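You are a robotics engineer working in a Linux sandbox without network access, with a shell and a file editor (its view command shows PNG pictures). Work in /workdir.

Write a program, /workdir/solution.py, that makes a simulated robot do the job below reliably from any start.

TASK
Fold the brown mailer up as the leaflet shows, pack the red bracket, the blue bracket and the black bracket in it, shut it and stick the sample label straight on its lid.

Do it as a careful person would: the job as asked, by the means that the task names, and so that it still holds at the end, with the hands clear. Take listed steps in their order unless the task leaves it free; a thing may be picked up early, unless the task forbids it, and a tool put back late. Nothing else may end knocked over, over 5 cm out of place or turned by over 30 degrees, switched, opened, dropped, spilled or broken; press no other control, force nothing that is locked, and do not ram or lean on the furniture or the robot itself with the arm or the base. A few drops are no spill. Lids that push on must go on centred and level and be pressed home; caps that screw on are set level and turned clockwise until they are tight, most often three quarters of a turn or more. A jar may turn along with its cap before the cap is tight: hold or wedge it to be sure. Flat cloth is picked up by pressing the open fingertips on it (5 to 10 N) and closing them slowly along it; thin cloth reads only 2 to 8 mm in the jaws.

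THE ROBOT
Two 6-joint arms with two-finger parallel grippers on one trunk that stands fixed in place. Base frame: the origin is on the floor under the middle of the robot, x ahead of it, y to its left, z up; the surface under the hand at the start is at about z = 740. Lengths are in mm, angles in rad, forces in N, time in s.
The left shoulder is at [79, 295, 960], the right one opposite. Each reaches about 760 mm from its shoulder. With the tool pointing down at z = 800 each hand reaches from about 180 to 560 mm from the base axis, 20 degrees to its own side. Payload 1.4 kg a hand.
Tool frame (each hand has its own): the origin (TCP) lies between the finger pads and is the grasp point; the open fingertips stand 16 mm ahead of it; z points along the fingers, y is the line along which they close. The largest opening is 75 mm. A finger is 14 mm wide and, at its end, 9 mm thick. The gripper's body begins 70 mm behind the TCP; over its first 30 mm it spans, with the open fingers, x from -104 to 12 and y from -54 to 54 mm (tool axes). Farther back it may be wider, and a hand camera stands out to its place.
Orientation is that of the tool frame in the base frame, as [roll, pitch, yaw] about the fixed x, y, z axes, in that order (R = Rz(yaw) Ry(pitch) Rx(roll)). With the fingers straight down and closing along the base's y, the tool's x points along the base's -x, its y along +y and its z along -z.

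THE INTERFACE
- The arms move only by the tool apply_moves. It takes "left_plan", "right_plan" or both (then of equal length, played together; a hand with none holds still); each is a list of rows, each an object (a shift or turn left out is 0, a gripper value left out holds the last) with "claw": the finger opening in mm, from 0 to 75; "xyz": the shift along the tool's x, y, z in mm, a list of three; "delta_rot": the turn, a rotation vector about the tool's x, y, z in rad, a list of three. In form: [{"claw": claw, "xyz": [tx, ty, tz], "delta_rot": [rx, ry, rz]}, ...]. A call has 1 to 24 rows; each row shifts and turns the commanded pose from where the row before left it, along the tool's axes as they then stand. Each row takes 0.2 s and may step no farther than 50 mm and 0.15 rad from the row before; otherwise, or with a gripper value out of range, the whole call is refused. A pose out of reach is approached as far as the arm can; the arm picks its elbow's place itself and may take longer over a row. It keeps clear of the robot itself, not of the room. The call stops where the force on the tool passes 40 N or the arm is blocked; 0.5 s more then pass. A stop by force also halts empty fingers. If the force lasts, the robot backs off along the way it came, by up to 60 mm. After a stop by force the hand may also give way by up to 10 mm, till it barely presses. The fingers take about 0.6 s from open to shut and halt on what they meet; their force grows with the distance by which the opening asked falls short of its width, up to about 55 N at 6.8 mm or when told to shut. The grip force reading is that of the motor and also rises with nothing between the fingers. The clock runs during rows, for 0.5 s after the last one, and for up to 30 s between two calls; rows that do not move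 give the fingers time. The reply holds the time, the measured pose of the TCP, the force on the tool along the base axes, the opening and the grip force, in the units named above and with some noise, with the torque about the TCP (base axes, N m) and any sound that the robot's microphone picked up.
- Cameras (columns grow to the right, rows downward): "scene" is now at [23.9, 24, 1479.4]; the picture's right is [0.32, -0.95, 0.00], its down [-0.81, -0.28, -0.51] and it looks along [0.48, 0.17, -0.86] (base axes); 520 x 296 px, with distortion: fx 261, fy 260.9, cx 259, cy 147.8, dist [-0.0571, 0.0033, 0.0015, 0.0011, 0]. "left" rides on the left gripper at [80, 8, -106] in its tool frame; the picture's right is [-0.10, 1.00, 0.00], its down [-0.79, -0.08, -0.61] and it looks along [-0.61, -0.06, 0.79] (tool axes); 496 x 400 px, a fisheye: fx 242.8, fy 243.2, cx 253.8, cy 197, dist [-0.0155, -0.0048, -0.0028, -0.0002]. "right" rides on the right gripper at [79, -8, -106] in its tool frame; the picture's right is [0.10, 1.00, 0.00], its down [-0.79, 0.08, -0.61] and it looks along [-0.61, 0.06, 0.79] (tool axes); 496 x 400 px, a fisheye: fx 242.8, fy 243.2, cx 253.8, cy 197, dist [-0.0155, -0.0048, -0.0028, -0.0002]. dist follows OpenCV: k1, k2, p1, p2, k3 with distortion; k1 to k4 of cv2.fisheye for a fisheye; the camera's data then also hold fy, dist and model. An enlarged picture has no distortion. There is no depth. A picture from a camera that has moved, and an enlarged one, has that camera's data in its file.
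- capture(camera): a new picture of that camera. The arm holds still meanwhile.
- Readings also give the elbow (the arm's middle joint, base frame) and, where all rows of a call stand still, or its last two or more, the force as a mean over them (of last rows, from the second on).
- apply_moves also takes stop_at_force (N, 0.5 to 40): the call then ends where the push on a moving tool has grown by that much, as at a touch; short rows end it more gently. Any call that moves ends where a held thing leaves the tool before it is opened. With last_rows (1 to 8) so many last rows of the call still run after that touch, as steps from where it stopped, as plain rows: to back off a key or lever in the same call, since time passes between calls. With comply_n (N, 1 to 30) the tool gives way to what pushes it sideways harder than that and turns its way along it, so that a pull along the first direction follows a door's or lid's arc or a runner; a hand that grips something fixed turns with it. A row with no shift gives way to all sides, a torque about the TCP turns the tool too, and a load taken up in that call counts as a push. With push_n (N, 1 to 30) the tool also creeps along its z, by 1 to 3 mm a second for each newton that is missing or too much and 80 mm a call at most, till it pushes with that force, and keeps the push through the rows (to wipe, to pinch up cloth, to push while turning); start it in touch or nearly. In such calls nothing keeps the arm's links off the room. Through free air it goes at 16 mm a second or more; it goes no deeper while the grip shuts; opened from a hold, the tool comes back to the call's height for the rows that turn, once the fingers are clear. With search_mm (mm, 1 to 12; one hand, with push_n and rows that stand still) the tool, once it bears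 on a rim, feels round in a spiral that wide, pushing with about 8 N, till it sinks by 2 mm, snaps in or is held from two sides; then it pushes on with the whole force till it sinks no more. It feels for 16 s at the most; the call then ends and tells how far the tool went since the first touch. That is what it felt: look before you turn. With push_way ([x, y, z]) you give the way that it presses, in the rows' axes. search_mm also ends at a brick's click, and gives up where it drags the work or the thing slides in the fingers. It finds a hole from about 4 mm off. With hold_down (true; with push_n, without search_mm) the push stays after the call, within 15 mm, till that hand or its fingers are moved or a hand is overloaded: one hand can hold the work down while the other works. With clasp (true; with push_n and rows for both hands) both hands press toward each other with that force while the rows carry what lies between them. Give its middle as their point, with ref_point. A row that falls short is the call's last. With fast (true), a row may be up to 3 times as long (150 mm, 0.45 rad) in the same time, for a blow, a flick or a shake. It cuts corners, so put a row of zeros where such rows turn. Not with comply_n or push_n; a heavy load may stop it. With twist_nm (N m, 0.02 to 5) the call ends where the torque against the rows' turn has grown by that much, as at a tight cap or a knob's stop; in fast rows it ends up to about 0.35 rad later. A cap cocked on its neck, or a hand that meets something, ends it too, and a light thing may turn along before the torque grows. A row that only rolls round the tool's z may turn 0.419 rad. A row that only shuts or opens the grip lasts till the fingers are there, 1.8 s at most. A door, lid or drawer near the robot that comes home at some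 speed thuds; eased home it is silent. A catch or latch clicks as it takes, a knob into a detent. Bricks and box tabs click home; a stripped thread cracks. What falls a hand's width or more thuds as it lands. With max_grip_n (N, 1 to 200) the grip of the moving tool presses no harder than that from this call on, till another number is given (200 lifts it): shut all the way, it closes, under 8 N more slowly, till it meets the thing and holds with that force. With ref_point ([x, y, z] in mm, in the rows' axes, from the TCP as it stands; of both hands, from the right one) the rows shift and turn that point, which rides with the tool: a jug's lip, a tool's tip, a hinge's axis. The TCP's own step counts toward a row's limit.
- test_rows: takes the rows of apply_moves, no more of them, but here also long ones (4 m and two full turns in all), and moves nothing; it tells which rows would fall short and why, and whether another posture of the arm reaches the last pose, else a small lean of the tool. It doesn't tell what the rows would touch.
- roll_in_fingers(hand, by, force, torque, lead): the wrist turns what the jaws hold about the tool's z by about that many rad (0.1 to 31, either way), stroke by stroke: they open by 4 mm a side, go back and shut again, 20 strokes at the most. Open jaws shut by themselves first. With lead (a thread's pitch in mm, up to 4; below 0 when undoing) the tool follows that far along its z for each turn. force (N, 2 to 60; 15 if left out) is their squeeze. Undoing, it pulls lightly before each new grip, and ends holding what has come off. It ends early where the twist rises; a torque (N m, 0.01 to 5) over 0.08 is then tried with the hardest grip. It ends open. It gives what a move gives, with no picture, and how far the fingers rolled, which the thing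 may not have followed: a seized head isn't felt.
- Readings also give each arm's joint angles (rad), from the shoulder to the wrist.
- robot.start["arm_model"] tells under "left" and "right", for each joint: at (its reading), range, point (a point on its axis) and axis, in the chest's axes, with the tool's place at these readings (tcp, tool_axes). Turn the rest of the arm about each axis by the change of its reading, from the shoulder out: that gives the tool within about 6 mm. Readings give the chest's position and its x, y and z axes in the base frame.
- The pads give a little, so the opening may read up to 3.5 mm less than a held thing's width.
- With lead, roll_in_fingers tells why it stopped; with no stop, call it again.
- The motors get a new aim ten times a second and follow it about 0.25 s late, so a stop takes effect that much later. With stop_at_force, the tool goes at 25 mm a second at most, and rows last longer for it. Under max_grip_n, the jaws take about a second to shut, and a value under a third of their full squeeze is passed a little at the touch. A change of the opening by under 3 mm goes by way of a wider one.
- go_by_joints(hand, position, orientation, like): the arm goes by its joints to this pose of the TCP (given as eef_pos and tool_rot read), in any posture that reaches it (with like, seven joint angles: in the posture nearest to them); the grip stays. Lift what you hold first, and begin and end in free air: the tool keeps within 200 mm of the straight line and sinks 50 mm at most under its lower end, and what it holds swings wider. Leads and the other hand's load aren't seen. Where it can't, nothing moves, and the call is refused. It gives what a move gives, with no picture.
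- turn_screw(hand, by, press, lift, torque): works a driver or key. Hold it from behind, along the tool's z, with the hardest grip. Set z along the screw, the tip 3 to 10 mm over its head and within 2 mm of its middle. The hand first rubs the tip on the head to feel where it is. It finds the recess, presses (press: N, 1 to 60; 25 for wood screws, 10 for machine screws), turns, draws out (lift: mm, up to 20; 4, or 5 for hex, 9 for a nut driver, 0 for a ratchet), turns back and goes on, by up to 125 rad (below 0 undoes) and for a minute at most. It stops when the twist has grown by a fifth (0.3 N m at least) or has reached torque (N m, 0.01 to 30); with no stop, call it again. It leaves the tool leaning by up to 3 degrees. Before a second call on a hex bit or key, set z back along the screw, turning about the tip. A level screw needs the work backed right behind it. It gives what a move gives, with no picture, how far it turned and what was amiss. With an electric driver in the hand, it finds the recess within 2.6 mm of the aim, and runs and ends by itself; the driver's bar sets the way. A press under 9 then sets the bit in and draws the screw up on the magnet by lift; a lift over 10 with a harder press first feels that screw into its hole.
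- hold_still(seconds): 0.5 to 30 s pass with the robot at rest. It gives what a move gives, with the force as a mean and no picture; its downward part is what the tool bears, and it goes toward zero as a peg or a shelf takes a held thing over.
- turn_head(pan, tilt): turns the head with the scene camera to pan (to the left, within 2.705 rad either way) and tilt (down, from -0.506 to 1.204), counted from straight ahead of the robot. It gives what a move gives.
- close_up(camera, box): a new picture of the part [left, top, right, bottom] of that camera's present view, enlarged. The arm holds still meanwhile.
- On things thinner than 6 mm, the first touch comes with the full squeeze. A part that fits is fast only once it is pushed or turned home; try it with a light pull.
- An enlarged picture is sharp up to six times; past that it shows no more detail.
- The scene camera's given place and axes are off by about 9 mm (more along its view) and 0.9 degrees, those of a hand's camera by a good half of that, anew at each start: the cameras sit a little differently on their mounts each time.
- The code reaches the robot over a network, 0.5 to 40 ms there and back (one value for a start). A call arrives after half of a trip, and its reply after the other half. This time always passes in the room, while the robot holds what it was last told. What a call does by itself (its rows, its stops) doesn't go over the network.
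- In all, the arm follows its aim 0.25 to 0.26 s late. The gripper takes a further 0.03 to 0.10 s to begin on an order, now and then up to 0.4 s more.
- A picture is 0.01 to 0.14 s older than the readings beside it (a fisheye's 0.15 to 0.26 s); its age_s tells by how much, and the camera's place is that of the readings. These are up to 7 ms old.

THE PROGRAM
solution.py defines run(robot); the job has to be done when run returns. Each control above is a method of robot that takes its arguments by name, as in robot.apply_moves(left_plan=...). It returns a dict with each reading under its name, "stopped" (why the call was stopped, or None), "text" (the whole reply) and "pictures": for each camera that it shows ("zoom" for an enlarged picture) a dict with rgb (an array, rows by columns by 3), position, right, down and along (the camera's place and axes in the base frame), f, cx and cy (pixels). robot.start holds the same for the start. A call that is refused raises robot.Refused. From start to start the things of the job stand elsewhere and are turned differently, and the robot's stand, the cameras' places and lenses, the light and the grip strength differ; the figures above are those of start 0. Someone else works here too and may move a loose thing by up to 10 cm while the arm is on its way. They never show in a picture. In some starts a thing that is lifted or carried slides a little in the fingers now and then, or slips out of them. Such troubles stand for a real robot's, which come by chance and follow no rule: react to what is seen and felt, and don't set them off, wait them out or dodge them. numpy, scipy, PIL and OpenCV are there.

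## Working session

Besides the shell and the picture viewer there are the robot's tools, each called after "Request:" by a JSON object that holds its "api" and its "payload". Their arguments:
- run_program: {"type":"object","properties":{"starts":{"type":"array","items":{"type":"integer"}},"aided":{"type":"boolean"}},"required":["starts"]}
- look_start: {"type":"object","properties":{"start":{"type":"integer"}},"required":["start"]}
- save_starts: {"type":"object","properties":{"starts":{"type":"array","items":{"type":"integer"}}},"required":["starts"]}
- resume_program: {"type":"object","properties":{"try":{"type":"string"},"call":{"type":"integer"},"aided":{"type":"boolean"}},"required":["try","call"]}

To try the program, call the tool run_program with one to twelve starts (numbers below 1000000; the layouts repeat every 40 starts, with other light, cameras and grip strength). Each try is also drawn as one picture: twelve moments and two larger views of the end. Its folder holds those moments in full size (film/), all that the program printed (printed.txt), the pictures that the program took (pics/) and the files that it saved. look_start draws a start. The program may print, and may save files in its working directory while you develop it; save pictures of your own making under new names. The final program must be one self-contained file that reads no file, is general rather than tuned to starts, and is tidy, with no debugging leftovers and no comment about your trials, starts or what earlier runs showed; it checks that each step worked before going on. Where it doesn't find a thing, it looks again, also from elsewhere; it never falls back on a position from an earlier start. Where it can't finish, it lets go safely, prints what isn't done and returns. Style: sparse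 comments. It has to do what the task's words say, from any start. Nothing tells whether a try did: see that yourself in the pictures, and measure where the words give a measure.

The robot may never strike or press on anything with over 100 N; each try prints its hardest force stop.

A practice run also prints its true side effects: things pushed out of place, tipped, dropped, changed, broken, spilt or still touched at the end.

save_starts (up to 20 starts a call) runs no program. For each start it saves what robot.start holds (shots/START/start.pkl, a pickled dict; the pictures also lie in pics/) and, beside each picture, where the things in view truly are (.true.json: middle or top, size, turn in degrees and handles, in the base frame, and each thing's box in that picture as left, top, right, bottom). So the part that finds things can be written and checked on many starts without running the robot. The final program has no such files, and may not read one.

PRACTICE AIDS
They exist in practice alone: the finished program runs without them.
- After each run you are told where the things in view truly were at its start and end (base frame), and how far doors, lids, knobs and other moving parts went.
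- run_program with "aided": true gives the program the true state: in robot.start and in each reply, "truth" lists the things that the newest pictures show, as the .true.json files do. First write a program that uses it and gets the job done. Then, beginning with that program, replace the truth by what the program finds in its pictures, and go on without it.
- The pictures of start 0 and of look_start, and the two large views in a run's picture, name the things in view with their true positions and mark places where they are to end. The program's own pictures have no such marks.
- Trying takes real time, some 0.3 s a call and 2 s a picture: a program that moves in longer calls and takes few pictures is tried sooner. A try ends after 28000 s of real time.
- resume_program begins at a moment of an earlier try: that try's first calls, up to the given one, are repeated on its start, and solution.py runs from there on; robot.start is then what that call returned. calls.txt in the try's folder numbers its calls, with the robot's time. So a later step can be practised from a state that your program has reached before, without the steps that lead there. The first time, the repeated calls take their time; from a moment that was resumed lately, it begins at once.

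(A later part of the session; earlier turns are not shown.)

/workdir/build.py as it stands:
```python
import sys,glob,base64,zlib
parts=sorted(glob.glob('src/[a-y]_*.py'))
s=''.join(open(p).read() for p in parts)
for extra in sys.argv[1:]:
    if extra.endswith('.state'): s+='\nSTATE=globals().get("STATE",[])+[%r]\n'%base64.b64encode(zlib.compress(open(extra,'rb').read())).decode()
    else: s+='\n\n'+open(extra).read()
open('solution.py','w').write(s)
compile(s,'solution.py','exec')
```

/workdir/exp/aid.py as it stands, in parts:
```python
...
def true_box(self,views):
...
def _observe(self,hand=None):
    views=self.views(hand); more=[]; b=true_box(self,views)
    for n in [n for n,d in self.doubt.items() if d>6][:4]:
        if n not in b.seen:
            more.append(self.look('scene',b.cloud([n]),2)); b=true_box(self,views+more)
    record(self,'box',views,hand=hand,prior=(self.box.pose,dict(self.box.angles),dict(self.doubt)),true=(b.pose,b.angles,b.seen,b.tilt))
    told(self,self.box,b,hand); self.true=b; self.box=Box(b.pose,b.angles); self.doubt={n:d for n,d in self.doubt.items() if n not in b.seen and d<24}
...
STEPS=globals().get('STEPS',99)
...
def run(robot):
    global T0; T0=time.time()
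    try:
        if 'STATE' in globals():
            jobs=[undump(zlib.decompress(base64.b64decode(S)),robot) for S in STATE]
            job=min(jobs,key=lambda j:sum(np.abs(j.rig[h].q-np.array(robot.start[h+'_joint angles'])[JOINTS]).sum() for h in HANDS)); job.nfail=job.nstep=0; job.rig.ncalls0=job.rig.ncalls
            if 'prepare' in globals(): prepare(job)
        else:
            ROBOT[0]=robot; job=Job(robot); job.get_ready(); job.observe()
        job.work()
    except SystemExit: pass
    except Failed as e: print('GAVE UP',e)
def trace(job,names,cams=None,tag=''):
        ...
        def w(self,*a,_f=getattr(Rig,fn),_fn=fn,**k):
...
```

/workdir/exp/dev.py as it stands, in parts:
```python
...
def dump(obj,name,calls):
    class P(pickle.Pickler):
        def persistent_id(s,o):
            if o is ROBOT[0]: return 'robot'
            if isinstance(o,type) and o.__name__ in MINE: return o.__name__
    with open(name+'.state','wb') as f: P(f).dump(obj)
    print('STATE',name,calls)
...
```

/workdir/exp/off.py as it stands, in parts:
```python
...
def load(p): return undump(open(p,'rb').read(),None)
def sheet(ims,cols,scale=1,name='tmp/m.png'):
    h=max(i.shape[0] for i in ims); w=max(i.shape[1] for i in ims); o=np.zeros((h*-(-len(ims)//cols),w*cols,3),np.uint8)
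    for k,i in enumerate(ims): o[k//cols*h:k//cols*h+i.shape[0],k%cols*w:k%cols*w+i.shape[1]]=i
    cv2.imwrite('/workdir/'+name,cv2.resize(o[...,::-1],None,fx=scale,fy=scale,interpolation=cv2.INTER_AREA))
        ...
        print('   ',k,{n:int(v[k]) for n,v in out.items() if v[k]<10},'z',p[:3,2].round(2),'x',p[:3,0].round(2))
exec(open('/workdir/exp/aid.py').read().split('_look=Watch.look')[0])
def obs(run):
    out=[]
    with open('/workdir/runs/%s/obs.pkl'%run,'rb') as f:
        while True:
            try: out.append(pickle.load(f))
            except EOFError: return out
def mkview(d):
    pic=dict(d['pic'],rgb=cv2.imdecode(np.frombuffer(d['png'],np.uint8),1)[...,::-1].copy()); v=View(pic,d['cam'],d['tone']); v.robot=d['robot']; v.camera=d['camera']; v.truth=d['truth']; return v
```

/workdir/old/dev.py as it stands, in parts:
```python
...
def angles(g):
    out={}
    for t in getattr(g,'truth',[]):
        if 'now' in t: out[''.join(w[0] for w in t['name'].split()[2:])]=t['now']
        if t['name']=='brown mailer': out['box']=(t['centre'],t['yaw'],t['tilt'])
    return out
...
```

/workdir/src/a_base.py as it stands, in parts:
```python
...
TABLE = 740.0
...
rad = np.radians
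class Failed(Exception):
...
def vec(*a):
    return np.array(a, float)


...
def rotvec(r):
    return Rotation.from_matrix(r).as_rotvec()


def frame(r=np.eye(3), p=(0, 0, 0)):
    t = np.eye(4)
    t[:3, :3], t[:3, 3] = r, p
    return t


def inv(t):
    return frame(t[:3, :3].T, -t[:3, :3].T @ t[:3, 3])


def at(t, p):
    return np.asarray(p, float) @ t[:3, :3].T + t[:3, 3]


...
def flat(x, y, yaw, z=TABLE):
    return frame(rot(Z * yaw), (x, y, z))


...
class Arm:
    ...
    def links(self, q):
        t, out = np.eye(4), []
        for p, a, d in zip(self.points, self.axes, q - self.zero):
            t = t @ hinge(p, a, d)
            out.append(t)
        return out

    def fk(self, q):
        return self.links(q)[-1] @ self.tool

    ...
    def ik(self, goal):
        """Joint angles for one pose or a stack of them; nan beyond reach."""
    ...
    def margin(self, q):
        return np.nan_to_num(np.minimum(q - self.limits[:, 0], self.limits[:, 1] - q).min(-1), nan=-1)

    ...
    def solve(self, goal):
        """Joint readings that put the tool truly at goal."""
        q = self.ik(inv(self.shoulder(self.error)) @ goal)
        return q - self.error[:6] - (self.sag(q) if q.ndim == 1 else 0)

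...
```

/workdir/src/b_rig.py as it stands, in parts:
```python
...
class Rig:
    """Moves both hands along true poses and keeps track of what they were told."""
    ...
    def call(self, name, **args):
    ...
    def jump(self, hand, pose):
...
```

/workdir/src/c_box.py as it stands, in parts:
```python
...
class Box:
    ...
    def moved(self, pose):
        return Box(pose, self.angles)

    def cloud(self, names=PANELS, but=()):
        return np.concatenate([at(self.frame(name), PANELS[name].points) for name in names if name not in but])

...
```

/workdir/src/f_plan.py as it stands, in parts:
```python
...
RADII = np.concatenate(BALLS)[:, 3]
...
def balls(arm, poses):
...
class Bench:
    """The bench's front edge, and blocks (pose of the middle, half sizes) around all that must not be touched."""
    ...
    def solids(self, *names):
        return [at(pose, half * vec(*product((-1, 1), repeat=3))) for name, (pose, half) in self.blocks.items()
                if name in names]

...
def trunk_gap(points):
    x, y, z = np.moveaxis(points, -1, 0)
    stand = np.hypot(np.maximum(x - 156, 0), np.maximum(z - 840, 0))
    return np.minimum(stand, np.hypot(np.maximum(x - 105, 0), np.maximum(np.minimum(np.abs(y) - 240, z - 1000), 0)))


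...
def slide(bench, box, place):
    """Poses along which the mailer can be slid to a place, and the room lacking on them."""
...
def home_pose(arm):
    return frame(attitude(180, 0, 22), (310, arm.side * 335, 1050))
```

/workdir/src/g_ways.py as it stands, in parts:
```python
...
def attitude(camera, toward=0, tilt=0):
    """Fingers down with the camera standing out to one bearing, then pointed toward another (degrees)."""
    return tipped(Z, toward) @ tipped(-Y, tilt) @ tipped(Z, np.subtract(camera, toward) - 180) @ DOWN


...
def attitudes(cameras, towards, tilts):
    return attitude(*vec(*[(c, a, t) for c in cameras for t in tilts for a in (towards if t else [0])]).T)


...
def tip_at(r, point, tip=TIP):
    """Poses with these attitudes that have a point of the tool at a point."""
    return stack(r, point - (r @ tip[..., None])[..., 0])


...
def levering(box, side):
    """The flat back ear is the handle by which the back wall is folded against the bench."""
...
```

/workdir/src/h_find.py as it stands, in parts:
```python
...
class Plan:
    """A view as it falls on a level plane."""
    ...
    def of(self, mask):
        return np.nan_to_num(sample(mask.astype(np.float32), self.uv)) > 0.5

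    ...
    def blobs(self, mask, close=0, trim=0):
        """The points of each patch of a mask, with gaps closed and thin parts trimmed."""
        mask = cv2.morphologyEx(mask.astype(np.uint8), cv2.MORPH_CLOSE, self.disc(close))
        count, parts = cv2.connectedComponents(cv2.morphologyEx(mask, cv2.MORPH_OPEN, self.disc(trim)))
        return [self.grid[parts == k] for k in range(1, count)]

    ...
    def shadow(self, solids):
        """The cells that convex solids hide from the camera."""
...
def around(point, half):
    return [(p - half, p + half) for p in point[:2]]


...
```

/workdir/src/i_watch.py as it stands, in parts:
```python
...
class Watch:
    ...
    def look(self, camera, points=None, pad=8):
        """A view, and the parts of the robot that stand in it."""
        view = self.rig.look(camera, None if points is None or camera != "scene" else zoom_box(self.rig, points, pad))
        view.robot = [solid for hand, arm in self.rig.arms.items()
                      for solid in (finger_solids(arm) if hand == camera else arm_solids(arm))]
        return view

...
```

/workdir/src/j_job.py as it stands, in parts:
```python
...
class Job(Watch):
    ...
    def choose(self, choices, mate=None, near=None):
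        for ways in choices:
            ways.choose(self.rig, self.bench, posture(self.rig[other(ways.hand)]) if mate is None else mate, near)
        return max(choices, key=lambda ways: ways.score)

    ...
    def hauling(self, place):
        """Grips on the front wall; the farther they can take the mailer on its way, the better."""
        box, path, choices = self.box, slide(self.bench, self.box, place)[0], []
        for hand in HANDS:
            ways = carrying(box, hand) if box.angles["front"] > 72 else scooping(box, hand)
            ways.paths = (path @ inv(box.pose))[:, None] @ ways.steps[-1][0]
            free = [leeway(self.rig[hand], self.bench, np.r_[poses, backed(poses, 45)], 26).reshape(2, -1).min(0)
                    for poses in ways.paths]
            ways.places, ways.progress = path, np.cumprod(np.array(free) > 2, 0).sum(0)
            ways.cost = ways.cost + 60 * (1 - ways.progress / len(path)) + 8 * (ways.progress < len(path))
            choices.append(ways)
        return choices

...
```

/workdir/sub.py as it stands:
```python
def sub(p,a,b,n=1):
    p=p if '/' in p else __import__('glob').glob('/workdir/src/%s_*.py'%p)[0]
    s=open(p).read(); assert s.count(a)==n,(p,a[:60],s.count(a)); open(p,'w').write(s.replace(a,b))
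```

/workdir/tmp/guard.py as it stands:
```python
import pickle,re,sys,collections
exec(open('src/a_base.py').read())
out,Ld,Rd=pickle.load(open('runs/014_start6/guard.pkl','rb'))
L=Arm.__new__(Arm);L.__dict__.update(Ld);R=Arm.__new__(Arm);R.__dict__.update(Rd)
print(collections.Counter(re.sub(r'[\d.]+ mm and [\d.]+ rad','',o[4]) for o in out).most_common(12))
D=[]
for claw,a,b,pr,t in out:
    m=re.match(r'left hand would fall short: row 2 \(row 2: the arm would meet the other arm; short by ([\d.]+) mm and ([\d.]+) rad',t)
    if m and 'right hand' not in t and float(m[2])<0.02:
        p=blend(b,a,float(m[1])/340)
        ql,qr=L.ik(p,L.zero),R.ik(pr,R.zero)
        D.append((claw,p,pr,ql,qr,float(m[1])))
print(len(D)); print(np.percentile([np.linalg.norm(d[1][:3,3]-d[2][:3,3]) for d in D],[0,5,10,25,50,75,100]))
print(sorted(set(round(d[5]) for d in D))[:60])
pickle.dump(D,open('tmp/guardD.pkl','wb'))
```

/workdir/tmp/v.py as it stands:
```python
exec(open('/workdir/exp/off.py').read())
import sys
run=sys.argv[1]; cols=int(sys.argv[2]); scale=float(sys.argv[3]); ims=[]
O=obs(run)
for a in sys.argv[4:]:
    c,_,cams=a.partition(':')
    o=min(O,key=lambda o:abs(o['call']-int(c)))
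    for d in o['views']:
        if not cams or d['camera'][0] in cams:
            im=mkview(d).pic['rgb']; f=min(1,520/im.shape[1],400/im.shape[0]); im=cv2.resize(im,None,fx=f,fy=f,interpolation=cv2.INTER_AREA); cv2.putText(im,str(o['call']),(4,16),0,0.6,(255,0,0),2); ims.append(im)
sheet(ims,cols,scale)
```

Request:
{"api": "resume_program", "payload": {"try": "121_start12", "call": 166, "aided": true}}

```text
start 12: the program ran to its end; ended at 229 s after 27 calls; force stops 0; side effects: none; picture: runs/123_start12/film.png
truly, at the start (base frame, mm): brown mailer middle [531.0, 77.0, 741.0], turned 11.0 degrees; red bracket middle [478.0, -102.0, 758.0], turned -43.0 degrees; brown mailer inside top [530.0, 81.0, 743.0], turned 11.0 degrees; blue bracket middle [538.0, -336.0, 758.0], turned 37.0 degrees; black bracket middle [399.0, -252.0, 758.0], turned 38.0 degrees; sample label middle [617.0, -220.0, 815.0], turned -89.0 degrees; brown mailer left inner wall middle [347.0, 41.0, 741.0], turned to 0.0 degrees (shut 90.0, open 0.0); brown mailer left wall top middle [379.0, 47.0, 741.0], turned to 0.0 degrees (shut 90.0, open 0.0); brown mailer left back ear middle [402.0, 138.0, 741.0], turned to 0.0 degrees (shut 90.0, open 0.0); brown mailer left outer wall middle [410.0, 54.0, 741.0], turned to -0.0 degrees (shut 90.0, open 0.0); brown mailer left front ear middle [434.0, -28.0, 741.0], turned to -0.0 degrees (shut 90.0, open 0.0); pallet bracket middle [420.0, -423.0, 762.0], turned -93.0 degrees; brown mailer left lid wing middle [396.0, 225.0, 741.0], turned to 0.0 degrees (shut 90.0, open 0.0); pallet bracket middle [520.0, -423.0, 762.0], turned -88.0 degrees; pallet bracket middle [420.0, -477.0, 762.0], turned -90.0 degrees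; brown mailer back wall middle [514.0, 161.0, 741.0], turned to -0.0 degrees (shut 90.0, open 0.0)
truly, at the end (base frame, mm): brown mailer middle [525.0, 111.0, 742.0], turned 11.0 degrees; red bracket middle [478.0, -102.0, 758.0], turned -43.0 degrees; brown mailer inside top [524.0, 115.0, 743.0], turned 11.0 degrees; blue bracket middle [538.0, -336.0, 758.0], turned 37.0 degrees; black bracket middle [399.0, -252.0, 758.0], turned 38.0 degrees; sample label middle [617.0, -220.0, 815.0], turned -89.0 degrees; pallet bracket middle [420.0, -423.0, 762.0], turned -93.0 degrees; brown mailer left lid wing middle [392.0, 259.0, 742.0], turned to 0.2 degrees (shut 90.0, open 0.0); pallet bracket middle [420.0, -477.0, 762.0], turned -90.0 degrees; brown mailer tuck flap middle [479.0, 356.0, 742.0], turned to 0.0 degrees (shut 90.0, open 0.0); brown mailer left back ear middle [396.0, 172.0, 742.0], turned to 0.3 degrees (shut 90.0, open 0.0); brown mailer lid middle [494.0, 277.0, 742.0], turned to 0.1 degrees (shut 90.0, open 0.0); pallet bracket middle [420.0, -531.0, 762.0], turned -87.0 degrees; pallet bracket middle [520.0, -423.0, 762.0], turned -88.0 degrees; shallow bracket tray middle [470.0, -477.0, 747.0], turned -90.0 degrees; pallet bracket middle [520.0, -477.0, 762.0], turned -92.0 degrees
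truly, parts that move: brown mailer left inner wall turns from 90 (shut) to 0 (open) degrees: 0 at the start, 0 to 0 on the way, -0 at the end; brown mailer left wall top turns from 90 (shut) to 0 (open) degrees: 0 at the start, 0 to 0 on the way, 0 at the end; brown mailer left back ear turns from 90 (shut) to 0 (open) degrees: 0 at the start, 0 to 0.3 on the way, 0.3 at the end; brown mailer left outer wall turns from 90 (shut) to 0 (open) degrees: -0 at the start, -0 to 0.7 on the way, 0.3 at the end; brown mailer left front ear turns from 90 (shut) to 0 (open) degrees: -0 at the start, -0 to 0.4 on the way, 0.4 at the end; brown mailer left lid wing turns from 90 (shut) to 0 (open) degrees: 0 at the start, 0 to 0.2 on the way, 0.2 at the end; brown mailer back wall turns from 90 (shut) to 0 (open) degrees: -0 at the start, -0.1 to -0 on the way, -0.1 at the end; brown mailer tuck flap turns from 90 (shut) to 0 (open) degrees: -0 at the start, -0 to -0 on the way, 0 at the end
lift_front #166 0s
   place (440 230 -120) 14 ['14'] 3s
   #169   front=11
   haul right room -0
While trying to raise the front wall: the fingers missed the front wall
   withdraw #183
   #193 (516 114 11) d16  
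lift_front #193 37s
```

```bash
cd /workdir && python3 - <<'E'
from sub import sub
sub('exp/aid.py','''            more.append(self.look('scene',b.cloud([n]),2)); b=true_box(self,views+more)
''','''            x,y,z=b.cloud([n]).mean(0); self.rig.call('turn_head',pan=float(np.arctan2(y,x)),tilt=float(min(1.2,np.arctan2(1479-z,np.hypot(x,y)-30))))
            more.append(self.look('scene')); b=true_box(self,views+more)
    if more: self.rig.call('turn_head',pan=0.1,tilt=1.035)
''')
sub('j','''        box, path, choices = self.box, slide(self.bench, self.box, place)[0], []
''','''        box, path, choices = self.box, slide(self.bench, self.box, place)[0], []
        if box.angles["front"] < 14:
            raise Failed("the front wall lies too low for a grip")
''')
E
cat > tmp/cfg.py <<'E'
STOP=(); MAXFAIL=3; WATCHED=['front']; STEPS=16
E
sed -i "s/ROBOT\[0\]=robot; job=Job(robot); job.get_ready(); job.observe()/ROBOT[0]=robot; job=Job(robot); job.get_ready(); job.observe()\n            if 'prepare' in globals(): prepare(job)/" exp/aid.py
cat >> tmp/cfg.py <<'E'
def prepare(job): trace(job,('haul','set_front','set_back','close_side','pack','fold_flaps','shut','stick'))
E
python3 build.py exp/dev.py tmp/cfg.py exp/aid.py
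```

```text
(no output)
```

Request:
{"api": "run_program", "payload": {"starts": [6,4,38], "aided": true}}

```text
start 6: the program ran to its end; ended at 1289 s after 736 calls; force stops 2, the hardest at 40 N; side effects: none; picture: runs/124_start6/film.png
truly, at the start (base frame, mm): brown mailer middle [451.0, 53.0, 741.0], turned -86.0 degrees; red bracket middle [473.0, -246.0, 758.0], turned -1.0 degrees; brown mailer inside top [455.0, 53.0, 743.0], turned -86.0 degrees; blue bracket middle [364.0, -201.0, 758.0], turned 106.0 degrees; black bracket middle [401.0, -269.0, 758.0], turned -48.0 degrees; sample label middle [614.0, -165.0, 815.0], turned -74.0 degrees; brown mailer front wall middle [367.0, 46.0, 741.0], turned to 0.0 degrees (shut 90.0, open 0.0); brown mailer right front ear middle [376.0, -68.0, 741.0], turned to -0.0 degrees (shut 90.0, open 0.0); brown mailer right inner wall middle [466.0, -134.0, 741.0], turned to 0.0 degrees (shut 90.0, open 0.0); brown mailer left front ear middle [359.0, 161.0, 741.0], turned to -0.0 degrees (shut 90.0, open 0.0); pallet bracket middle [420.0, -373.0, 762.0], turned -93.0 degrees; brown mailer right wall top middle [463.0, -102.0, 741.0], turned to 0.0 degrees (shut 90.0, open 0.0); brown mailer right outer wall middle [461.0, -70.0, 741.0], turned to -0.0 degrees (shut 90.0, open 0.0); pallet bracket middle [420.0, -427.0, 762.0], turned -90.0 degrees; brown mailer left outer wall middle [442.0, 175.0, 741.0], turned to -0.0 degrees (shut 90.0, open 0.0); pallet bracket middle [520.0, -373.0, 762.0], turned -88.0 degrees
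truly, at the end (base frame, mm): brown mailer middle [381.0, -44.0, 741.0], turned -100.0 degrees; red bracket middle [473.0, -246.0, 758.0], turned -1.0 degrees; brown mailer inside top [385.0, -45.0, 743.0], turned -100.0 degrees; blue bracket middle [364.0, -201.0, 758.0], turned 106.0 degrees; black bracket middle [401.0, -269.0, 758.0], turned -48.0 degrees; sample label middle [614.0, -165.0, 815.0], turned -74.0 degrees; brown mailer right lid wing middle [437.0, -158.0, 854.0], turned to -8.6 degrees (shut 90.0, open 0.0); pallet bracket middle [420.0, -373.0, 762.0], turned -93.0 degrees; brown mailer right wall top middle [366.0, -133.0, 800.0], turned to 78.3 degrees (shut 90.0, open 0.0); pallet bracket middle [420.0, -427.0, 762.0], turned -90.0 degrees; brown mailer tuck flap middle [462.0, -58.0, 933.0], turned to -0.2 degrees (shut 90.0, open 0.0); brown mailer right outer wall middle [365.0, -136.0, 771.0], turned to 89.6 degrees (shut 90.0, open 0.0); brown mailer right front ear middle [332.0, -127.0, 772.0], turned to 89.5 degrees (shut 90.0, open 0.0); brown mailer right inner wall middle [367.0, -129.0, 772.0], turned to 100.9 degrees (shut 90.0, open 0.0); pallet bracket middle [420.0, -481.0, 762.0], turned -87.0 degrees; brown mailer right back ear middle [400.0, -139.0, 772.0], turned to 89.5 degrees (shut 90.0, open 0.0)
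truly, parts that move: brown mailer front wall turns from 90 (shut) to 0 (open) degrees: 0 at the start, 0 to 143.7 on the way, 83.8 at the end; brown mailer right front ear turns from 90 (shut) to 0 (open) degrees: -0 at the start, -15.9 to 135.3 on the way, 89.5 at the end; brown mailer right inner wall turns from 90 (shut) to 0 (open) degrees: 0 at the start, -6.9 to 111.2 on the way, 100.9 at the end; brown mailer left front ear turns from 90 (shut) to 0 (open) degrees: -0 at the start, -15.9 to 133.2 on the way, 89.5 at the end; brown mailer right wall top turns from 90 (shut) to 0 (open) degrees: 0 at the start, -0.1 to 95.8 on the way, 78.3 at the end; brown mailer right outer wall turns from 90 (shut) to 0 (open) degrees: -0 at the start, -0 to 91.1 on the way, 89.6 at the end; brown mailer left outer wall turns from 90 (shut) to 0 (open) degrees: -0 at the start, -0.1 to 90.6 on the way, 89.6 at the end; brown mailer right back ear turns from 90 (shut) to 0 (open) degrees: 0 at the start, -28.1 to 152 on the way, 89.5 at the end
t_front #102 135s
   #130   front=20
lift_front #130 168s
   place (400 180 -120) 34 ['14'] 4s
   #150 (424 166 -120) d28  front=47
set_front #153 211s
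   place stay 12 [] 2s
   #176 (428 164 -121) d5  front=85 lfe=-4 rfe=-4
set_back #176 265s
   place (440 180 -130) 16 [] 1s
   #222 (438 183 -130) d5  back=85 rbe=-5
close_side #222 334s
   place (400 130 -90) 17 ['11', '17'] 21s
   #228   lbe=-7
   #248   back=81
   #265   front=82 rfe=79 rbe=-10
   #270   rw=-8
   #278   rbe=90
   #291   ro=3 rt=54
   #294   ro=-0
   #305   ro=38 rt=31
  [322] stopped in row 2 (right hand): the held thing left the tool
  [355] stopped in row 3 (right hand): the held thing left the tool
   #374   ro=55 rt=45 ri=65
close_side #374 606s
   place (440 130 -90) 45 ['15', '45'] 21s
   #377   back=83 ro=90 rt=77 ri=102 rfe=90
  [417] stopped in row 5 (right hand): the force on the tool passed its limit at 40 N (the readings are from after the stop)
While trying to close the sides: stopped in row 5 (right hand): the force on the tool passed its limit at 40 N (the readings are from after the stop); the commanded pose is now the measured one
   withdraw #417
   #433 (447 128 -94) d13  
close_side #433 712s
   place stay 43 ['18', '43'] 10s
   #506   ro=55 rt=45 ri=65
close_side #506 835s
   place stay 43 ['18', '43'] 13s
   #509   ri=102
   #515   rt=78
  [562] heard: click, click
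   #569   ro=90
close_side #569 952s
   place stay 18 [] 5s
   pin right room 1
   #587   lfe=78
   tuck_ear left room 3
   #598   lbe=80
   #611   lid=-4 lo=3 lt=44 li=3
   #628   lo=40 lt=35 li=-1
   #631   lo=35
  [645] stopped in row 2 (left hand): the held thing left the tool
  [649] stopped in row 5 (left hand): the force on the tool passed its limit at 40 N (the readings are from after the stop)
While trying to close the sides: stopped in row 5 (left hand): the force on the tool passed its limit at 40 N (the readings are from after the stop); the commanded pose is now the measured one
   withdraw #649
   #667 (457 122 -93) d9  lo=90 lt=74 li=105 lfe=90 lbe=90
close_side #667 1147s
   place stay 29 [] 1s
   pin right room 3
  [693] stopped in row 3 (left hand): the held thing left the tool
  [695] heard: click, click
   #703 (463 119 -88) d12  lid=-1 lt=79 li=100
pack #703 1204s
   place (380 -45 -100) 31 ['13'] 6s
   no blue bracket in right
   no blue bracket in scene
   no blue bracket in scene
While trying to pack the brackets: the blue bracket isn't to be seen
   withdraw #721
pack #736 1245s

start 4: the program ran to its end; ended at 1163 s after 613 calls; force stops 0; side effects: none; picture: runs/124_start4/film.png
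truly, at the start (base frame, mm): brown mailer middle [465.0, 251.0, 741.0], turned -92.0 degrees; red bracket middle [360.0, 16.0, 758.0], turned -96.0 degrees; brown mailer inside top [469.0, 250.0, 743.0], turned -92.0 degrees; blue bracket middle [370.0, -50.0, 758.0], turned 73.0 degrees; black bracket middle [460.0, -139.0, 758.0], turned 37.0 degrees; sample label middle [590.0, -102.0, 815.0], turned -70.0 degrees; pallet bracket middle [420.0, -381.0, 762.0], turned -87.0 degrees; pallet bracket middle [420.0, -327.0, 762.0], turned -90.0 degrees; brown mailer right front ear middle [377.0, 139.0, 741.0], turned to -0.0 degrees (shut 90.0, open 0.0); pallet bracket middle [420.0, -273.0, 762.0], turned -93.0 degrees; brown mailer front wall middle [380.0, 254.0, 741.0], turned to 0.0 degrees (shut 90.0, open 0.0); shallow bracket tray middle [470.0, -327.0, 747.0], turned -90.0 degrees; pallet bracket middle [520.0, -381.0, 762.0], turned -89.0 degrees; brown mailer right outer wall middle [461.0, 128.0, 741.0], turned to -0.0 degrees (shut 90.0, open 0.0); pallet bracket middle [520.0, -327.0, 762.0], turned -92.0 degrees; brown mailer right wall top middle [459.0, 96.0, 741.0], turned to 0.0 degrees (shut 90.0, open 0.0)
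truly, at the end (base frame, mm): brown mailer middle [359.0, 227.0, 741.0], turned -90.0 degrees; red bracket middle [373.0, -183.0, 758.0], turned -90.0 degrees; brown mailer inside top [363.0, 227.0, 743.0], turned -90.0 degrees; blue bracket middle [368.0, -76.0, 758.0], turned 131.0 degrees; black bracket middle [460.0, -139.0, 758.0], turned 37.0 degrees; sample label middle [590.0, -102.0, 815.0], turned -70.0 degrees; brown mailer tuck flap middle [441.0, 227.0, 933.0], turned to -0.1 degrees (shut 90.0, open 0.0); brown mailer left lid wing middle [431.0, 330.0, 854.0], turned to -1.5 degrees (shut 90.0, open 0.0); brown mailer lid middle [430.0, 227.0, 854.0], turned to -1.3 degrees (shut 90.0, open 0.0); brown mailer left wall top middle [359.0, 317.0, 800.0], turned to 79.6 degrees (shut 90.0, open 0.0); brown mailer left front ear middle [324.0, 317.0, 772.0], turned to 89.4 degrees (shut 90.0, open 0.0); brown mailer left inner wall middle [359.0, 313.0, 772.0], turned to 99.6 degrees (shut 90.0, open 0.0); brown mailer left outer wall middle [359.0, 321.0, 771.0], turned to 89.5 degrees (shut 90.0, open 0.0); brown mailer left back ear middle [394.0, 317.0, 772.0], turned to 89.4 degrees (shut 90.0, open 0.0); brown mailer front wall middle [299.0, 227.0, 770.0], turned to 83.4 degrees (shut 90.0, open 0.0); pallet bracket middle [420.0, -327.0, 762.0], turned -90.0 degrees
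truly, parts that move: brown mailer right front ear turns from 90 (shut) to 0 (open) degrees: -0 at the start, -13.8 to 138.6 on the way, 80.9 at the end; brown mailer front wall turns from 90 (shut) to 0 (open) degrees: 0 at the start, 0 to 143 on the way, 83.4 at the end; brown mailer right outer wall turns from 90 (shut) to 0 (open) degrees: -0 at the start, -0 to 2.4 on the way, 0 at the end; brown mailer right wall top turns from 90 (shut) to 0 (open) degrees: 0 at the start, 0 to 0.2 on the way, 0 at the end; brown mailer left front ear turns from 90 (shut) to 0 (open) degrees: -0 at the start, -13.8 to 143.6 on the way, 89.4 at the end; brown mailer left outer wall turns from 90 (shut) to 0 (open) degrees: -0 at the start, -0.1 to 90.4 on the way, 89.5 at the end; brown mailer left wall top turns from 90 (shut) to 0 (open) degrees: 0 at the start, -0.1 to 87.5 on the way, 79.6 at the end; brown mailer back wall turns from 90 (shut) to 0 (open) degrees: -0 at the start, -0.6 to 145.9 on the way, 83.2 at the end
gauge [-4.17 -6.13  0.  ] -0.7
lift_front #80 109s
   #100   front=6
lift_front #100 137s
   #127 (464 245 -94) d4  front=10
lift_front #127 169s
   #153   front=19
lift_front #153 200s
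   place (440 330 -140) 38 ['20'] 3s
  [161] stopped in row 5 (right hand): the held thing left the tool
   #174 (452 281 -116) d9  front=48
set_front #177 240s
   place stay 12 [] 2s
   #199 (486 266 -128) d49  
set_front #199 291s
   place (460 255 -130) 24 [] 8s
   #217 (455 261 -131) d8  front=44
   #241 (462 257 -133) d10  front=85
set_back #241 381s
   place (440 330 -140) 20 [] 1s
   #286   back=85 rbe=-11 rw=-9
close_side #286 454s
   place (460 205 -90) 17 ['17', '-18'] 27s
   #289   lbe=-10
   #303   back=82
   #317   front=82 lfe=84
   tuck_ear left room 1
   #328   lbe=87
   #341   lo=3 lt=48 li=3
   #358   lo=40 lt=30 li=-2
  [380] stopped in row 3 (left hand): the held thing left the tool
  [385] heard: click, click
   #392 (464 200 -89) d8  lo=90 lt=80 li=100 lfe=89 lbe=90
close_side #392 689s
   blue bracket in right off [0. 5.] -1.0
   place (380 205 -90) 9 [] 79s
   #434 (377 209 -90) d5  
   pin left room -2
   #440 (369 218 -96) d20  
  [445] right hand out of reach: row 7 (row 7: the arm would meet the robot's body; short by 5.0 mm and 0.0 rad)
While trying to close the sides: a hand fell short
   withdraw #445
   #462 (369 225 -98) d9  
close_side #462 848s
   place (360 230 -90) 24 [] 10s
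   pin left room -3
   #488 (357 233 -92) d7  
   #499   rfe=81
   tuck_ear right room 4
   #510   rbe=93
   #523   ro=3
   #526   ro=0
   #536   ro=3
   #539   ro=0
While trying to close the sides: the fingers missed the inner wall
   withdraw #543
   #559 (353 242 -93) d10  
close_side #559 1040s
   place stay 18 [] 1s
   pin left room -4
   #568 (355 222 -91) d20  
   #578   ro=3
   #581   ro=0
   #591   ro=3
   #594   ro=0
While trying to close the sides: the fingers missed the inner wall
   withdraw #598
close_side #613 1109s

start 38: the program ran to its end; ended at 475 s after 288 calls; force stops 0; side effects: none; picture: runs/124_start38/film.png
truly, at the start (base frame, mm): brown mailer middle [404.0, 88.0, 741.0], turned -58.0 degrees; red bracket middle [316.0, -170.0, 758.0], turned -11.0 degrees; brown mailer inside top [407.0, 90.0, 743.0], turned -58.0 degrees; blue bracket middle [440.0, -279.0, 758.0], turned -141.0 degrees; black bracket middle [407.0, -167.0, 758.0], turned 7.0 degrees; sample label middle [572.0, -117.0, 815.0], turned -94.0 degrees; pallet bracket middle [370.0, -373.0, 762.0], turned -93.0 degrees; brown mailer front wall middle [331.0, 43.0, 741.0], turned to 0.0 degrees (shut 90.0, open 0.0); brown mailer left front ear middle [272.0, 141.0, 741.0], turned to -0.0 degrees (shut 90.0, open 0.0); pallet bracket middle [470.0, -373.0, 762.0], turned -88.0 degrees; pallet bracket middle [370.0, -427.0, 762.0], turned -90.0 degrees; shallow bracket tray middle [420.0, -427.0, 747.0], turned -90.0 degrees; brown mailer left outer wall middle [339.0, 192.0, 741.0], turned to -0.0 degrees (shut 90.0, open 0.0); pallet bracket middle [470.0, -427.0, 762.0], turned -92.0 degrees; brown mailer right front ear middle [393.0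, -54.0, 741.0], turned to -0.0 degrees (shut 90.0, open 0.0); brown mailer left wall top middle [322.0, 220.0, 741.0], turned to 0.0 degrees (shut 90.0, open 0.0)
truly, at the end (base frame, mm): brown mailer middle [442.0, 245.0, 788.0], turned -165.0 degrees; red bracket middle [316.0, -170.0, 758.0], turned -11.0 degrees; brown mailer inside top [443.0, 241.0, 785.0], turned -165.0 degrees; blue bracket middle [440.0, -279.0, 758.0], turned -141.0 degrees; black bracket middle [407.0, -167.0, 758.0], turned 7.0 degrees; sample label middle [572.0, -117.0, 815.0], turned -94.0 degrees; brown mailer right front ear middle [328.0, 228.0, 853.0], turned to -0.9 degrees (shut 90.0, open 0.0); brown mailer front wall middle [439.0, 257.0, 853.0], turned to 81.5 degrees (shut 90.0, open 0.0); brown mailer right outer wall middle [324.0, 213.0, 788.0], turned to 0.1 degrees (shut 90.0, open 0.0); brown mailer right wall top middle [293.0, 205.0, 788.0], turned to 0.2 degrees (shut 90.0, open 0.0); brown mailer right inner wall middle [262.0, 196.0, 788.0], turned to -0.2 degrees (shut 90.0, open 0.0); pallet bracket middle [370.0, -373.0, 762.0], turned -93.0 degrees; pallet bracket middle [370.0, -427.0, 762.0], turned -90.0 degrees; brown mailer left front ear middle [549.0, 288.0, 853.0], turned to -0.9 degrees (shut 90.0, open 0.0); pallet bracket middle [370.0, -481.0, 762.0], turned -87.0 degrees; pallet bracket middle [470.0, -373.0, 762.0], turned -88.0 degrees
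truly, parts that move: brown mailer front wall turns from 90 (shut) to 0 (open) degrees: 0 at the start, 0 to 141.5 on the way, 81.5 at the end; brown mailer left front ear turns from 90 (shut) to 0 (open) degrees: -0 at the start, -10.5 to 0.1 on the way, -0.9 at the end; brown mailer left outer wall turns from 90 (shut) to 0 (open) degrees: -0 at the start, -0 to 2.4 on the way, -0 at the end; brown mailer right front ear turns from 90 (shut) to 0 (open) degrees: -0 at the start, -10.5 to 0.2 on the way, -0.9 at the end; brown mailer left wall top turns from 90 (shut) to 0 (open) degrees: 0 at the start, -0.1 to 0.9 on the way, 0.9 at the end; brown mailer right inner wall turns from 90 (shut) to 0 (open) degrees: 0 at the start, -0.2 to 0 on the way, -0.2 at the end; brown mailer left inner wall turns from 90 (shut) to 0 (open) degrees: 0 at the start, -0.1 to 1.1 on the way, 1 at the end; brown mailer left back ear turns from 90 (shut) to 0 (open) degrees: 0 at the start, 0 to 0.7 on the way, 0.6 at the end
gauge [ 7.25 -1.88  0.  ] -0.5
lift_front #80 110s
   #102   front=8
lift_front #102 138s
   #132   front=22
lift_front #132 172s
   place (440 255 -150) 16 ['11'] 5s
   #151 (421 192 -130) d25  front=48
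set_front #154 221s
   place (400 205 -130) 23 [] 6s
   #194 (411 202 -135) d17  front=84
set_back #194 305s
   place (440 280 -150) 12 [] 1s
  [227] right hand out of reach: row 22 (row 22: the arm would meet the robot's body; short by 3.0 mm and 0.052 rad)
While trying to set the back wall upright: a hand fell short
   withdraw #227
   #244 (450 244 -165) d52 tilt55 back=85 rbe=-5
close_side #244 373s
   place (420 205 -100) 21 ['-58', '21'] 24s
   #247  tilt55 back=54
While trying to close the sides: the fingers missed the front wall
   withdraw #251
set_back #266 425s
   place (460 255 -150) 16 [] 1s
While trying to set the back wall upright: the fingers missed the front wall
   withdraw #273
set_back #288 445s
```

```bash
cd /workdir && awk '{n=substr($1,2)+0} n>=194 && n<=245' runs/124_start38/trace.txt | cut -c1-100; echo; awk '{n=substr($1,2)+0} (n>=177 && n<=199)||(n>=434 && n<=445)||(n>=510 && n<=526)' runs/124_start4/trace.txt | cut -c1-100; python3 tmp/v.py 124_start4 4 0.7 183:sl 189:sr 437:sl 440:sr 513:sr 523:sr
```

```text
    #199 m l [-27. -60.  39.] err [1. 0. 0.] [ 0. -0.  0.] w25.9/26 g0 F1 front=84 d0 t0
    #200 m l [-27. -60.  39.] err [ 1.  1. -0.] [ 0. -0.  0.] w25.9/26 g0 F1 front=84 d0 t0
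    #201 g l [-28. -60.  39.] err [ 0.  1. -0.] [0. 0. 0.] w2.2/0 g51 F1 front=84 d0 t0
    #202 m l [-119.  -85.   39.] err [-0.  0.  0.] [-0.  0. -0.] w2.1/0 g51 F3 front=84 d0 t0
    #203 g l [-30. -60.  41.] err [-2.  0.  2.] [ 0.  0. -0.] w26.2/26 g0 F3 front=84 d0 t0
    #204 m l [-30. -65.  84.] err [-2.  1.  0.] [-0.  0.  0.] w26.2/26 g0 F3 front=84 d0 t0
    #213 m l [-27. -61.  39.] err [ 1. -0.  0.] [-0. -0. -0.] w26.2/26 g0 F2 front=83 d0 t0
    #214 m l [-30. -60.  40.] err [-2.  1.  0.] [ 0.  1. -0.] w26.2/26 g0 F1 front=83 d0 t0
    #215 g l [-30. -60.  40.] err [-2.  1.  0.] [ 0.  1. -0.] w2.3/0 g51 F1 front=83 d0 t0
    #216 m l [-46. -53.  92.] err [-2.  1. -1.] [ 0.  1. -0.] w2.3/0 g51 F3 front=83 d0 t0
    #220 m r [120.  97.   6.] err [ 2.  1. -1.] [-0.  0. -0.] w59.6/60 g0 F3 front=83 d0 t0
    #221 m r [118.  97.   4.] err [-0.  1. -3.] [ 0. -0. -0.] w59.6/60 g0 F1 front=83 d0 t0
    #222 g r [118.  97.   5.] err [-0.  1. -3.] [ 0. -0. -0.] w1.7/0 g51 F0 front=83 d0 t0
    #223 g l [-30. -60.  38.] err [-2.  1. -1.] [0. 1. 0.] w30.0/30 g0 F1 front=83 d0 t0
    #224 m l [-10. -66.  90.] err [-2.  1. -0.] [-0.  1. -0.] w30.0/30 g0 F9 front=83 d0 t0

    #182 m r [157.  25.  17.] err [ 2. -0. -0.] [-0. -1. -0.] w50.5/50 g0 F4 front=48 d0 t0
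    #183 m r [154.  19.   1.] err [ 4. -1. -6.] [ 0. -2. -0.] w50.5/50 g0 F15 front=48 d0 t0
    #188 m l [ -22. -103.   19.] err [0. 0. 2.] [ 0. -0.  0.] w0.0/0 g41 F2 front=48 d0 t0
    #189 m l [-30. -30.  28.] err [-8. -8. -0.] [-2.  2.  1.] w0.0/0 g40 F9 front=48 d0 t0
    #190 m l [-29. -39.   3.] err [ -7. -16. -26.] [-5.  3.  0.] w0.0/0 g41 F9 front=48 d0 t0
    #191 w l [-29. -39.   3.] err [ -7. -16. -26.] [-5.  3.  1.] w0.0/0 g40 F8 front=48 d0 t0
    #193 m l [ -33. -120.   63.] err [-2.  0.  0.] [-0.  1. -0.] w0.0/0 g40 F1 front=48 d0 t0
    #194 m r [167.  40.  39.] err [-2.  1.  1.] [ 0.  0. -0.] w50.5/50 g0 F6 front=85 d0 t0
    #436 m l [-50.  -4.  18.] err [2. 1. 1.] [ 1. -1.  0.] w36.1/36 g0 F2 front=84 d0 t0
    #437 m l [-51.   0.   4.] err [-6.  5. -3.] [ 1.  2. -0.] w35.9/36 g0 F17 front=84 d0 t0
    #516 m r [139.  -4.  54.] err [-12.  -1.   3.] [1. 2. 0.] w0.0/0 g43 F3 front=83 d0 t0
    #517 w r [139.  -4.  53.] err [-12.  -1.   2.] [1. 2. 0.] w0.0/0 g43 F2 front=83 d0 t0
    #518 m r [224.  -3.  93.] err [0. 0. 0.] [-0.  0. -0.] w0.0/0 g43 F1 front=83 d0 t0
```

View /workdir/tmp/m.png

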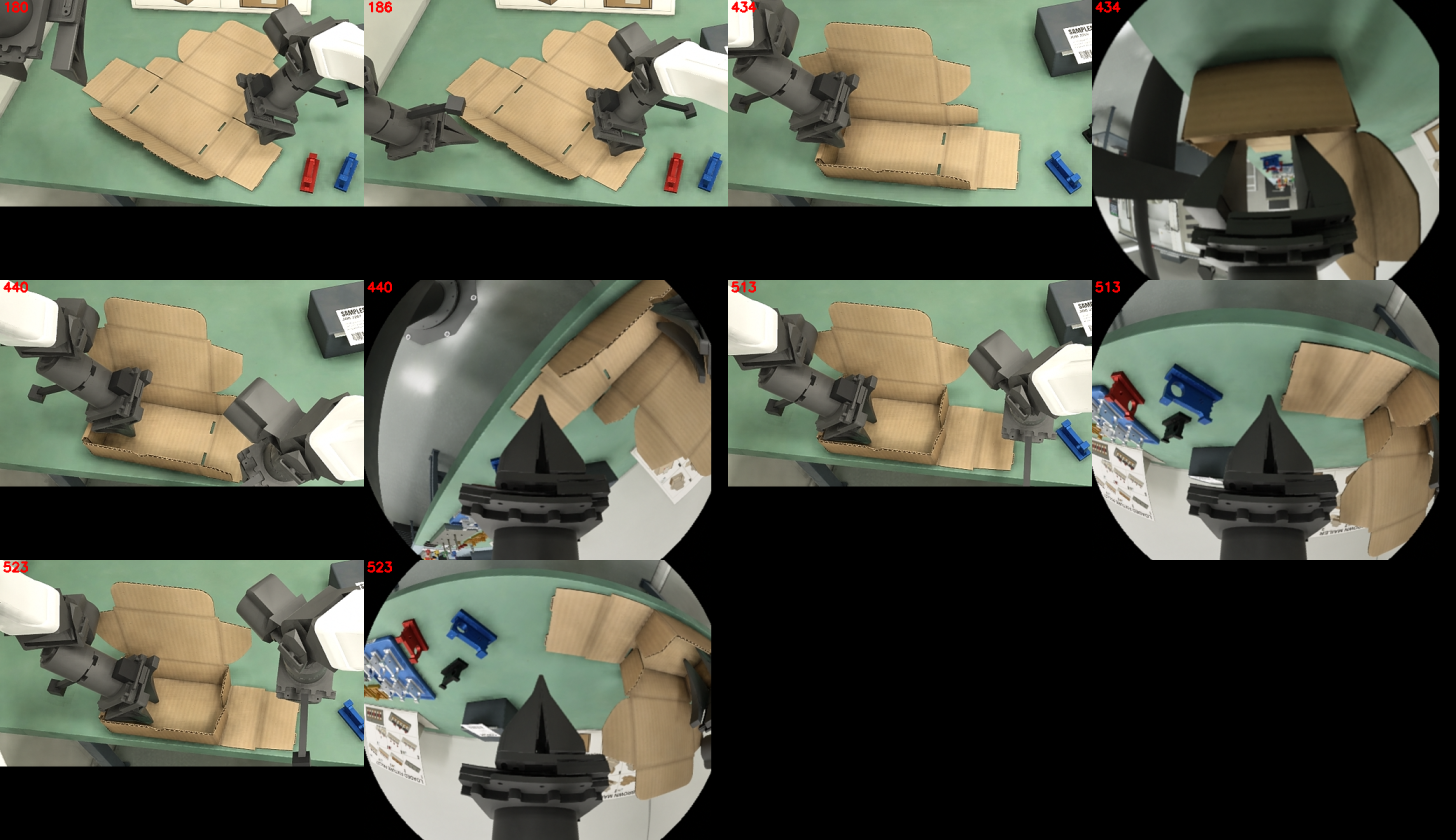

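```bash
cd /workdir && awk '{n=substr($1,2)+0} (n>=632 && n<=650)||(n>=405 && n<=417)' runs/124_start6/trace.txt | cut -c1-80; python3 - <<'E'
exec(open('exp/off.py').read())
O=obs('124_start6'); ims=[]
for o in O:
    if o['kind']=='sight_bracket' and o['call']>703:
        im=mkview(o['views'][0]).pic['rgb']; f=min(1,520/im.shape[1],400/im.shape[0]); ims.append(cv2.resize(im,None,fx=f,fy=f))
sheet(ims,3,0.9)
E
grep -n "^22[67] \|^44[45] " runs/124_start38/calls.txt | cut -c1-200
```

```text
    #405 m r [73.  5. 62.] err [-1.  3.  4.] [1. 0. 0.] w49.8/50 g0 F1 front=83 
    #406 m r [71.  3. 54.] err [ 0.  0. -0.] [ 0. -0.  0.] w51.5/52 g0 F2 front=
    #407 m r [73.  1. 43.] err [ 4. -4. -7.] [-1. -1.  0.] w54.4/54 g0 F2 front=
    #408 m r [77. -2. 25.] err [  5.  -7. -12.] [-2. -1.  0.] w50.2/50 g0 F3 fro
    #409 m r [81. -0. 14.] err [  5.  -6. -11.] [-1. -1.  0.] w39.9/40 g0 F8 fro
    #410 m r [84.  4. 10.] err [ 2. -2. -6.] [-1. -0.  0.] w28.3/28 g0 F1 front=
    #411 m r [91.  7. 10.] err [ 4.  1. -3.] [-0. -1. -0.] w18.2/18 g0 F2 front=
    #412 m r [89.  7. 28.] err [ 4.  0. -5.] [-0. -0.  0.] w28.4/28 g0 F2 front=
    #413 m r [91.  9. 33.] err [-2.  3. -0.] [0. 1. 0.] w12.3/12 g1 F1 front=83 
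    #414 m r [91.  6. 17.] err [ 0. -0.  0.] [-1.  0.  0.] w13.2/12 g5 F8 front=
    #415 m r [87.  9. 32.] err [ 2.  2. -1.] [ 0. -0. -0.] w27.9/28 g0 F2 front=
    #416 m r [92.  8. 33.] err [-1.  2.  1.] [-0.  0.  0.] w12.8/12 g1 F4 front=
    #633 m l [-200.   -2.   52.] err [-3. -1. -2.] [-0.  1.  0.] w50.0/50 g0 F1 
    #634 m l [-170.   -0.   44.] err [-3. -0. -2.] [-0.  1.  0.] w50.0/50 g0 F4 
    #635 m l [-133.   -1.   48.] err [-2. -2.  2.] [-1. -0.  0.] w50.1/50 g0 F6 
    #636 m l [-111.   -1.   53.] err [ 1. -2.  2.] [-1. -0.  0.] w50.1/50 g0 F3 
    #637 m l [-95.  -1.  56.] err [-2. -2. -2.] [-1.  0.  0.] w50.2/50 g0 F3 fro
    #638 m l [-80.   1.  59.] err [-3.  1. -3.] [-0.  1. -0.] w50.2/50 g0 F3 fro
    #639 m l [-75.   1.  57.] err [-1.  1. -2.] [-0.  0. -0.] w50.2/50 g0 F3 fro
    #640 m l [-70.   2.  51.] err [ 1.  0. -4.] [-0.  0. -1.] w52.0/52 g0 F2 fro
    #641 m l [-67.   1.  43.] err [ 2. -3. -7.] [-1.  1. -1.] w54.4/54 g1 F2 fro
    #642 m l [-70.  -2.  24.] err [  1.  -6. -13.] [-2.  1. -1.] w48.9/50 g4 F2 
    #643 m l [-76.  -2.  12.] err [ -0.  -7. -13.] [-2.  1. -1.] w40.3/40 g1 F6 
    #644 m l [-83.  -1.   6.] err [ -1.  -6. -11.] [-2.  1. -1.] w28.0/28 g2 F3 
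    #646 m l [-85.  -0.   6.] err [ 2. -6. -8.] [-2. -0. -1.] w18.0/18 g2 F6 fro
    #647 m l [-82.   1.  24.] err [ 3. -5. -9.] [-2. -1. -1.] w27.6/28 g2 F2 fro
    #648 m l [-87.  -0.  24.] err [ 6. -6. -9.] [-2. -2. -2.] w14.0/12 g17 F4 fr
226:226 382.8 s apply_moves
227:227 387.7 s apply_moves
```

View /workdir/tmp/m.png

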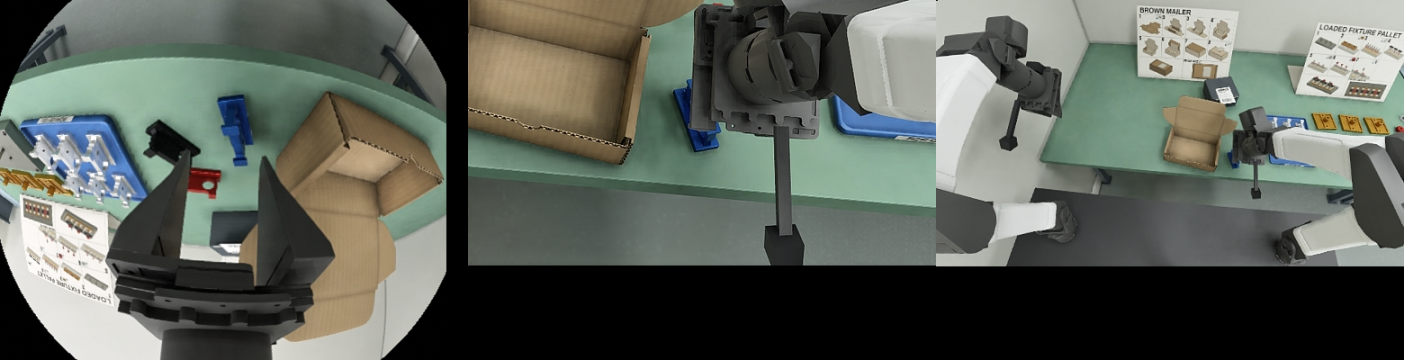

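```bash
cd /workdir && cat > tmp/t1.py <<'E'
exec(open('exp/off.py').read())
o=[o for o in obs('124_start6') if o['kind']=='sight_bracket' and o['call']>703][0]
v=mkview(o['views'][0]); b=Bench(); b.blocks=o['blocks']; near=o['args'][2]; print(near,v.cam[:3,3])
plan=Plan(v,TABLE+18,1,*around(near,170)); ims=[]
for n,hid in (('robot',v.robot),('tray',b.solids('tray')),('fix',b.solids('fixtures')),('feeder',b.solids('feeder'))):
    sh_=plan.shadow(hid); m=plan.of(v.bluish); ims.append(np.dstack([sh_*255,m*255,m*255]).astype(np.uint8))
sheet(ims,4,0.7)
print([(len(x),np.ptp(x,axis=0),x.mean(0)) for x in plan.blobs(plan.of(v.bluish)&~plan.shadow(v.robot+b.solids('tray','fixtures','feeder')),9,5)])
job=load('runs/124_start38/s194.state'); rig=job.rig; box=job.box.moved(flat(440,280,rad(-150))); w=levering(box,'right').choose(rig,job.bench); arm=rig['right']
for p,c,f in w.legs[1:11]:
    q=arm.solve(p); bl=balls(arm,p); print(q,p[:3,3].round(),(trunk_gap(bl)-RADII).min().round(),at(arm.links(q)[1],arm.points[2]).round())
print(arm.limits.T)
E
python3 tmp/t1.py
```

```text
[ 361.39 -198.25  740.  ] [ 207.49 -210.16  893.13]
[(1846, array([100.,  35.,   0.]), array([ 361.36, -200.49,  758.  ]))]
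[ 0.71  0.92  2.06 -1.05  1.14  1.77] [392. 125. 826.] 115.0 [ 234. -149. 1120.]
[ 0.82  0.93  2.12 -1.24  1.33  1.15] [370. 136. 810.] 66.0 [ 219. -131. 1118.]
[ 0.95  0.68  2.05 -0.7   1.62  0.73] [362. 150. 829.] 60.0 [ 168. -148. 1165.]
[ 1.1   0.69  1.82 -0.32  1.96  0.45] [353. 167. 832.] 53.0 [ 145. -132. 1164.]
[ 1.22  0.84  1.57 -0.09  2.25  0.23] [345. 179. 818.] 40.0 [ 135.  -96. 1136.]
[1.3  1.05 1.3  0.08 2.49 0.05] [339. 191. 801.] 22.0 [ 127.  -61. 1092.]
[ 1.33  1.18  1.14  0.15  2.61 -0.06] [336. 196. 791.] 12.0 [ 122.  -44. 1061.]
[ 1.31  1.14  1.18  0.16  2.49 -0.21] [338. 194. 788.] 19.0 [ 126.  -48. 1070.]
[ 1.29  1.12  1.16  0.26  2.34 -0.35] [341. 193. 787.] 32.0 [ 132.  -52. 1075.]
[ 1.27  1.15  1.04  0.43  2.24 -0.45] [345. 194. 786.] 43.0 [ 138.  -51. 1068.]
[[-2.58 -1.54  0.03 -1.54  0.03 -2.06]
 [ 3.02  2.06  3.05  1.54  3.11  2.06]]
```

```bash
cd /workdir && cat > exp/body.py <<'E'
import pickle
def run(robot):
    rig=Rig(robot); rig.jump('left',frame(attitude(180,0,22),(200,480,1050))); arm=rig['right']; rig.jump('right',home_pose(arm))
    rng=np.random.default_rng(1); q0=arm.ik(arm.command); out=[]
    R=attitudes(range(0,360,15),range(0,360,15),(0,15,30,45,60))
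    while len(out)<420:
        p=tip_at(R[rng.integers(len(R))],vec(rng.uniform(220,430),rng.uniform(-330,260),rng.uniform(750,900)))
        q=arm.ik(p)
        if arm.margin(q)<0.03 or q[2]>2.6: continue
        b=balls(arm,p); el=at(arm.links(q)[1],arm.points[2])
        if min((trunk_gap(b)-RADII).min(),el[0]-150 if el[1]>-200 else 99)>25: continue
        s=np.r_[0.2,0.35,0.5,0.6,np.linspace(0.66,1,20)]; Q=q0+(q-q0)*s[:,None]; here=arm.command; plan=[]
        for x in Q:
            T=arm.fk(x); d=inv(here)@T; here=T; plan.append({'xyz':d[:3,3].tolist(),'delta_rot':rotvec(d[:3,:3]).tolist()})
        try: out.append((Q,robot.test_rows(right_plan=plan)['text']))
        except robot.Refused as e: out.append((Q,'refused '+str(e)))
    pickle.dump(out,open('body.pkl','wb'))
E
python3 build.py exp/body.py
```

```text
(no output)
```

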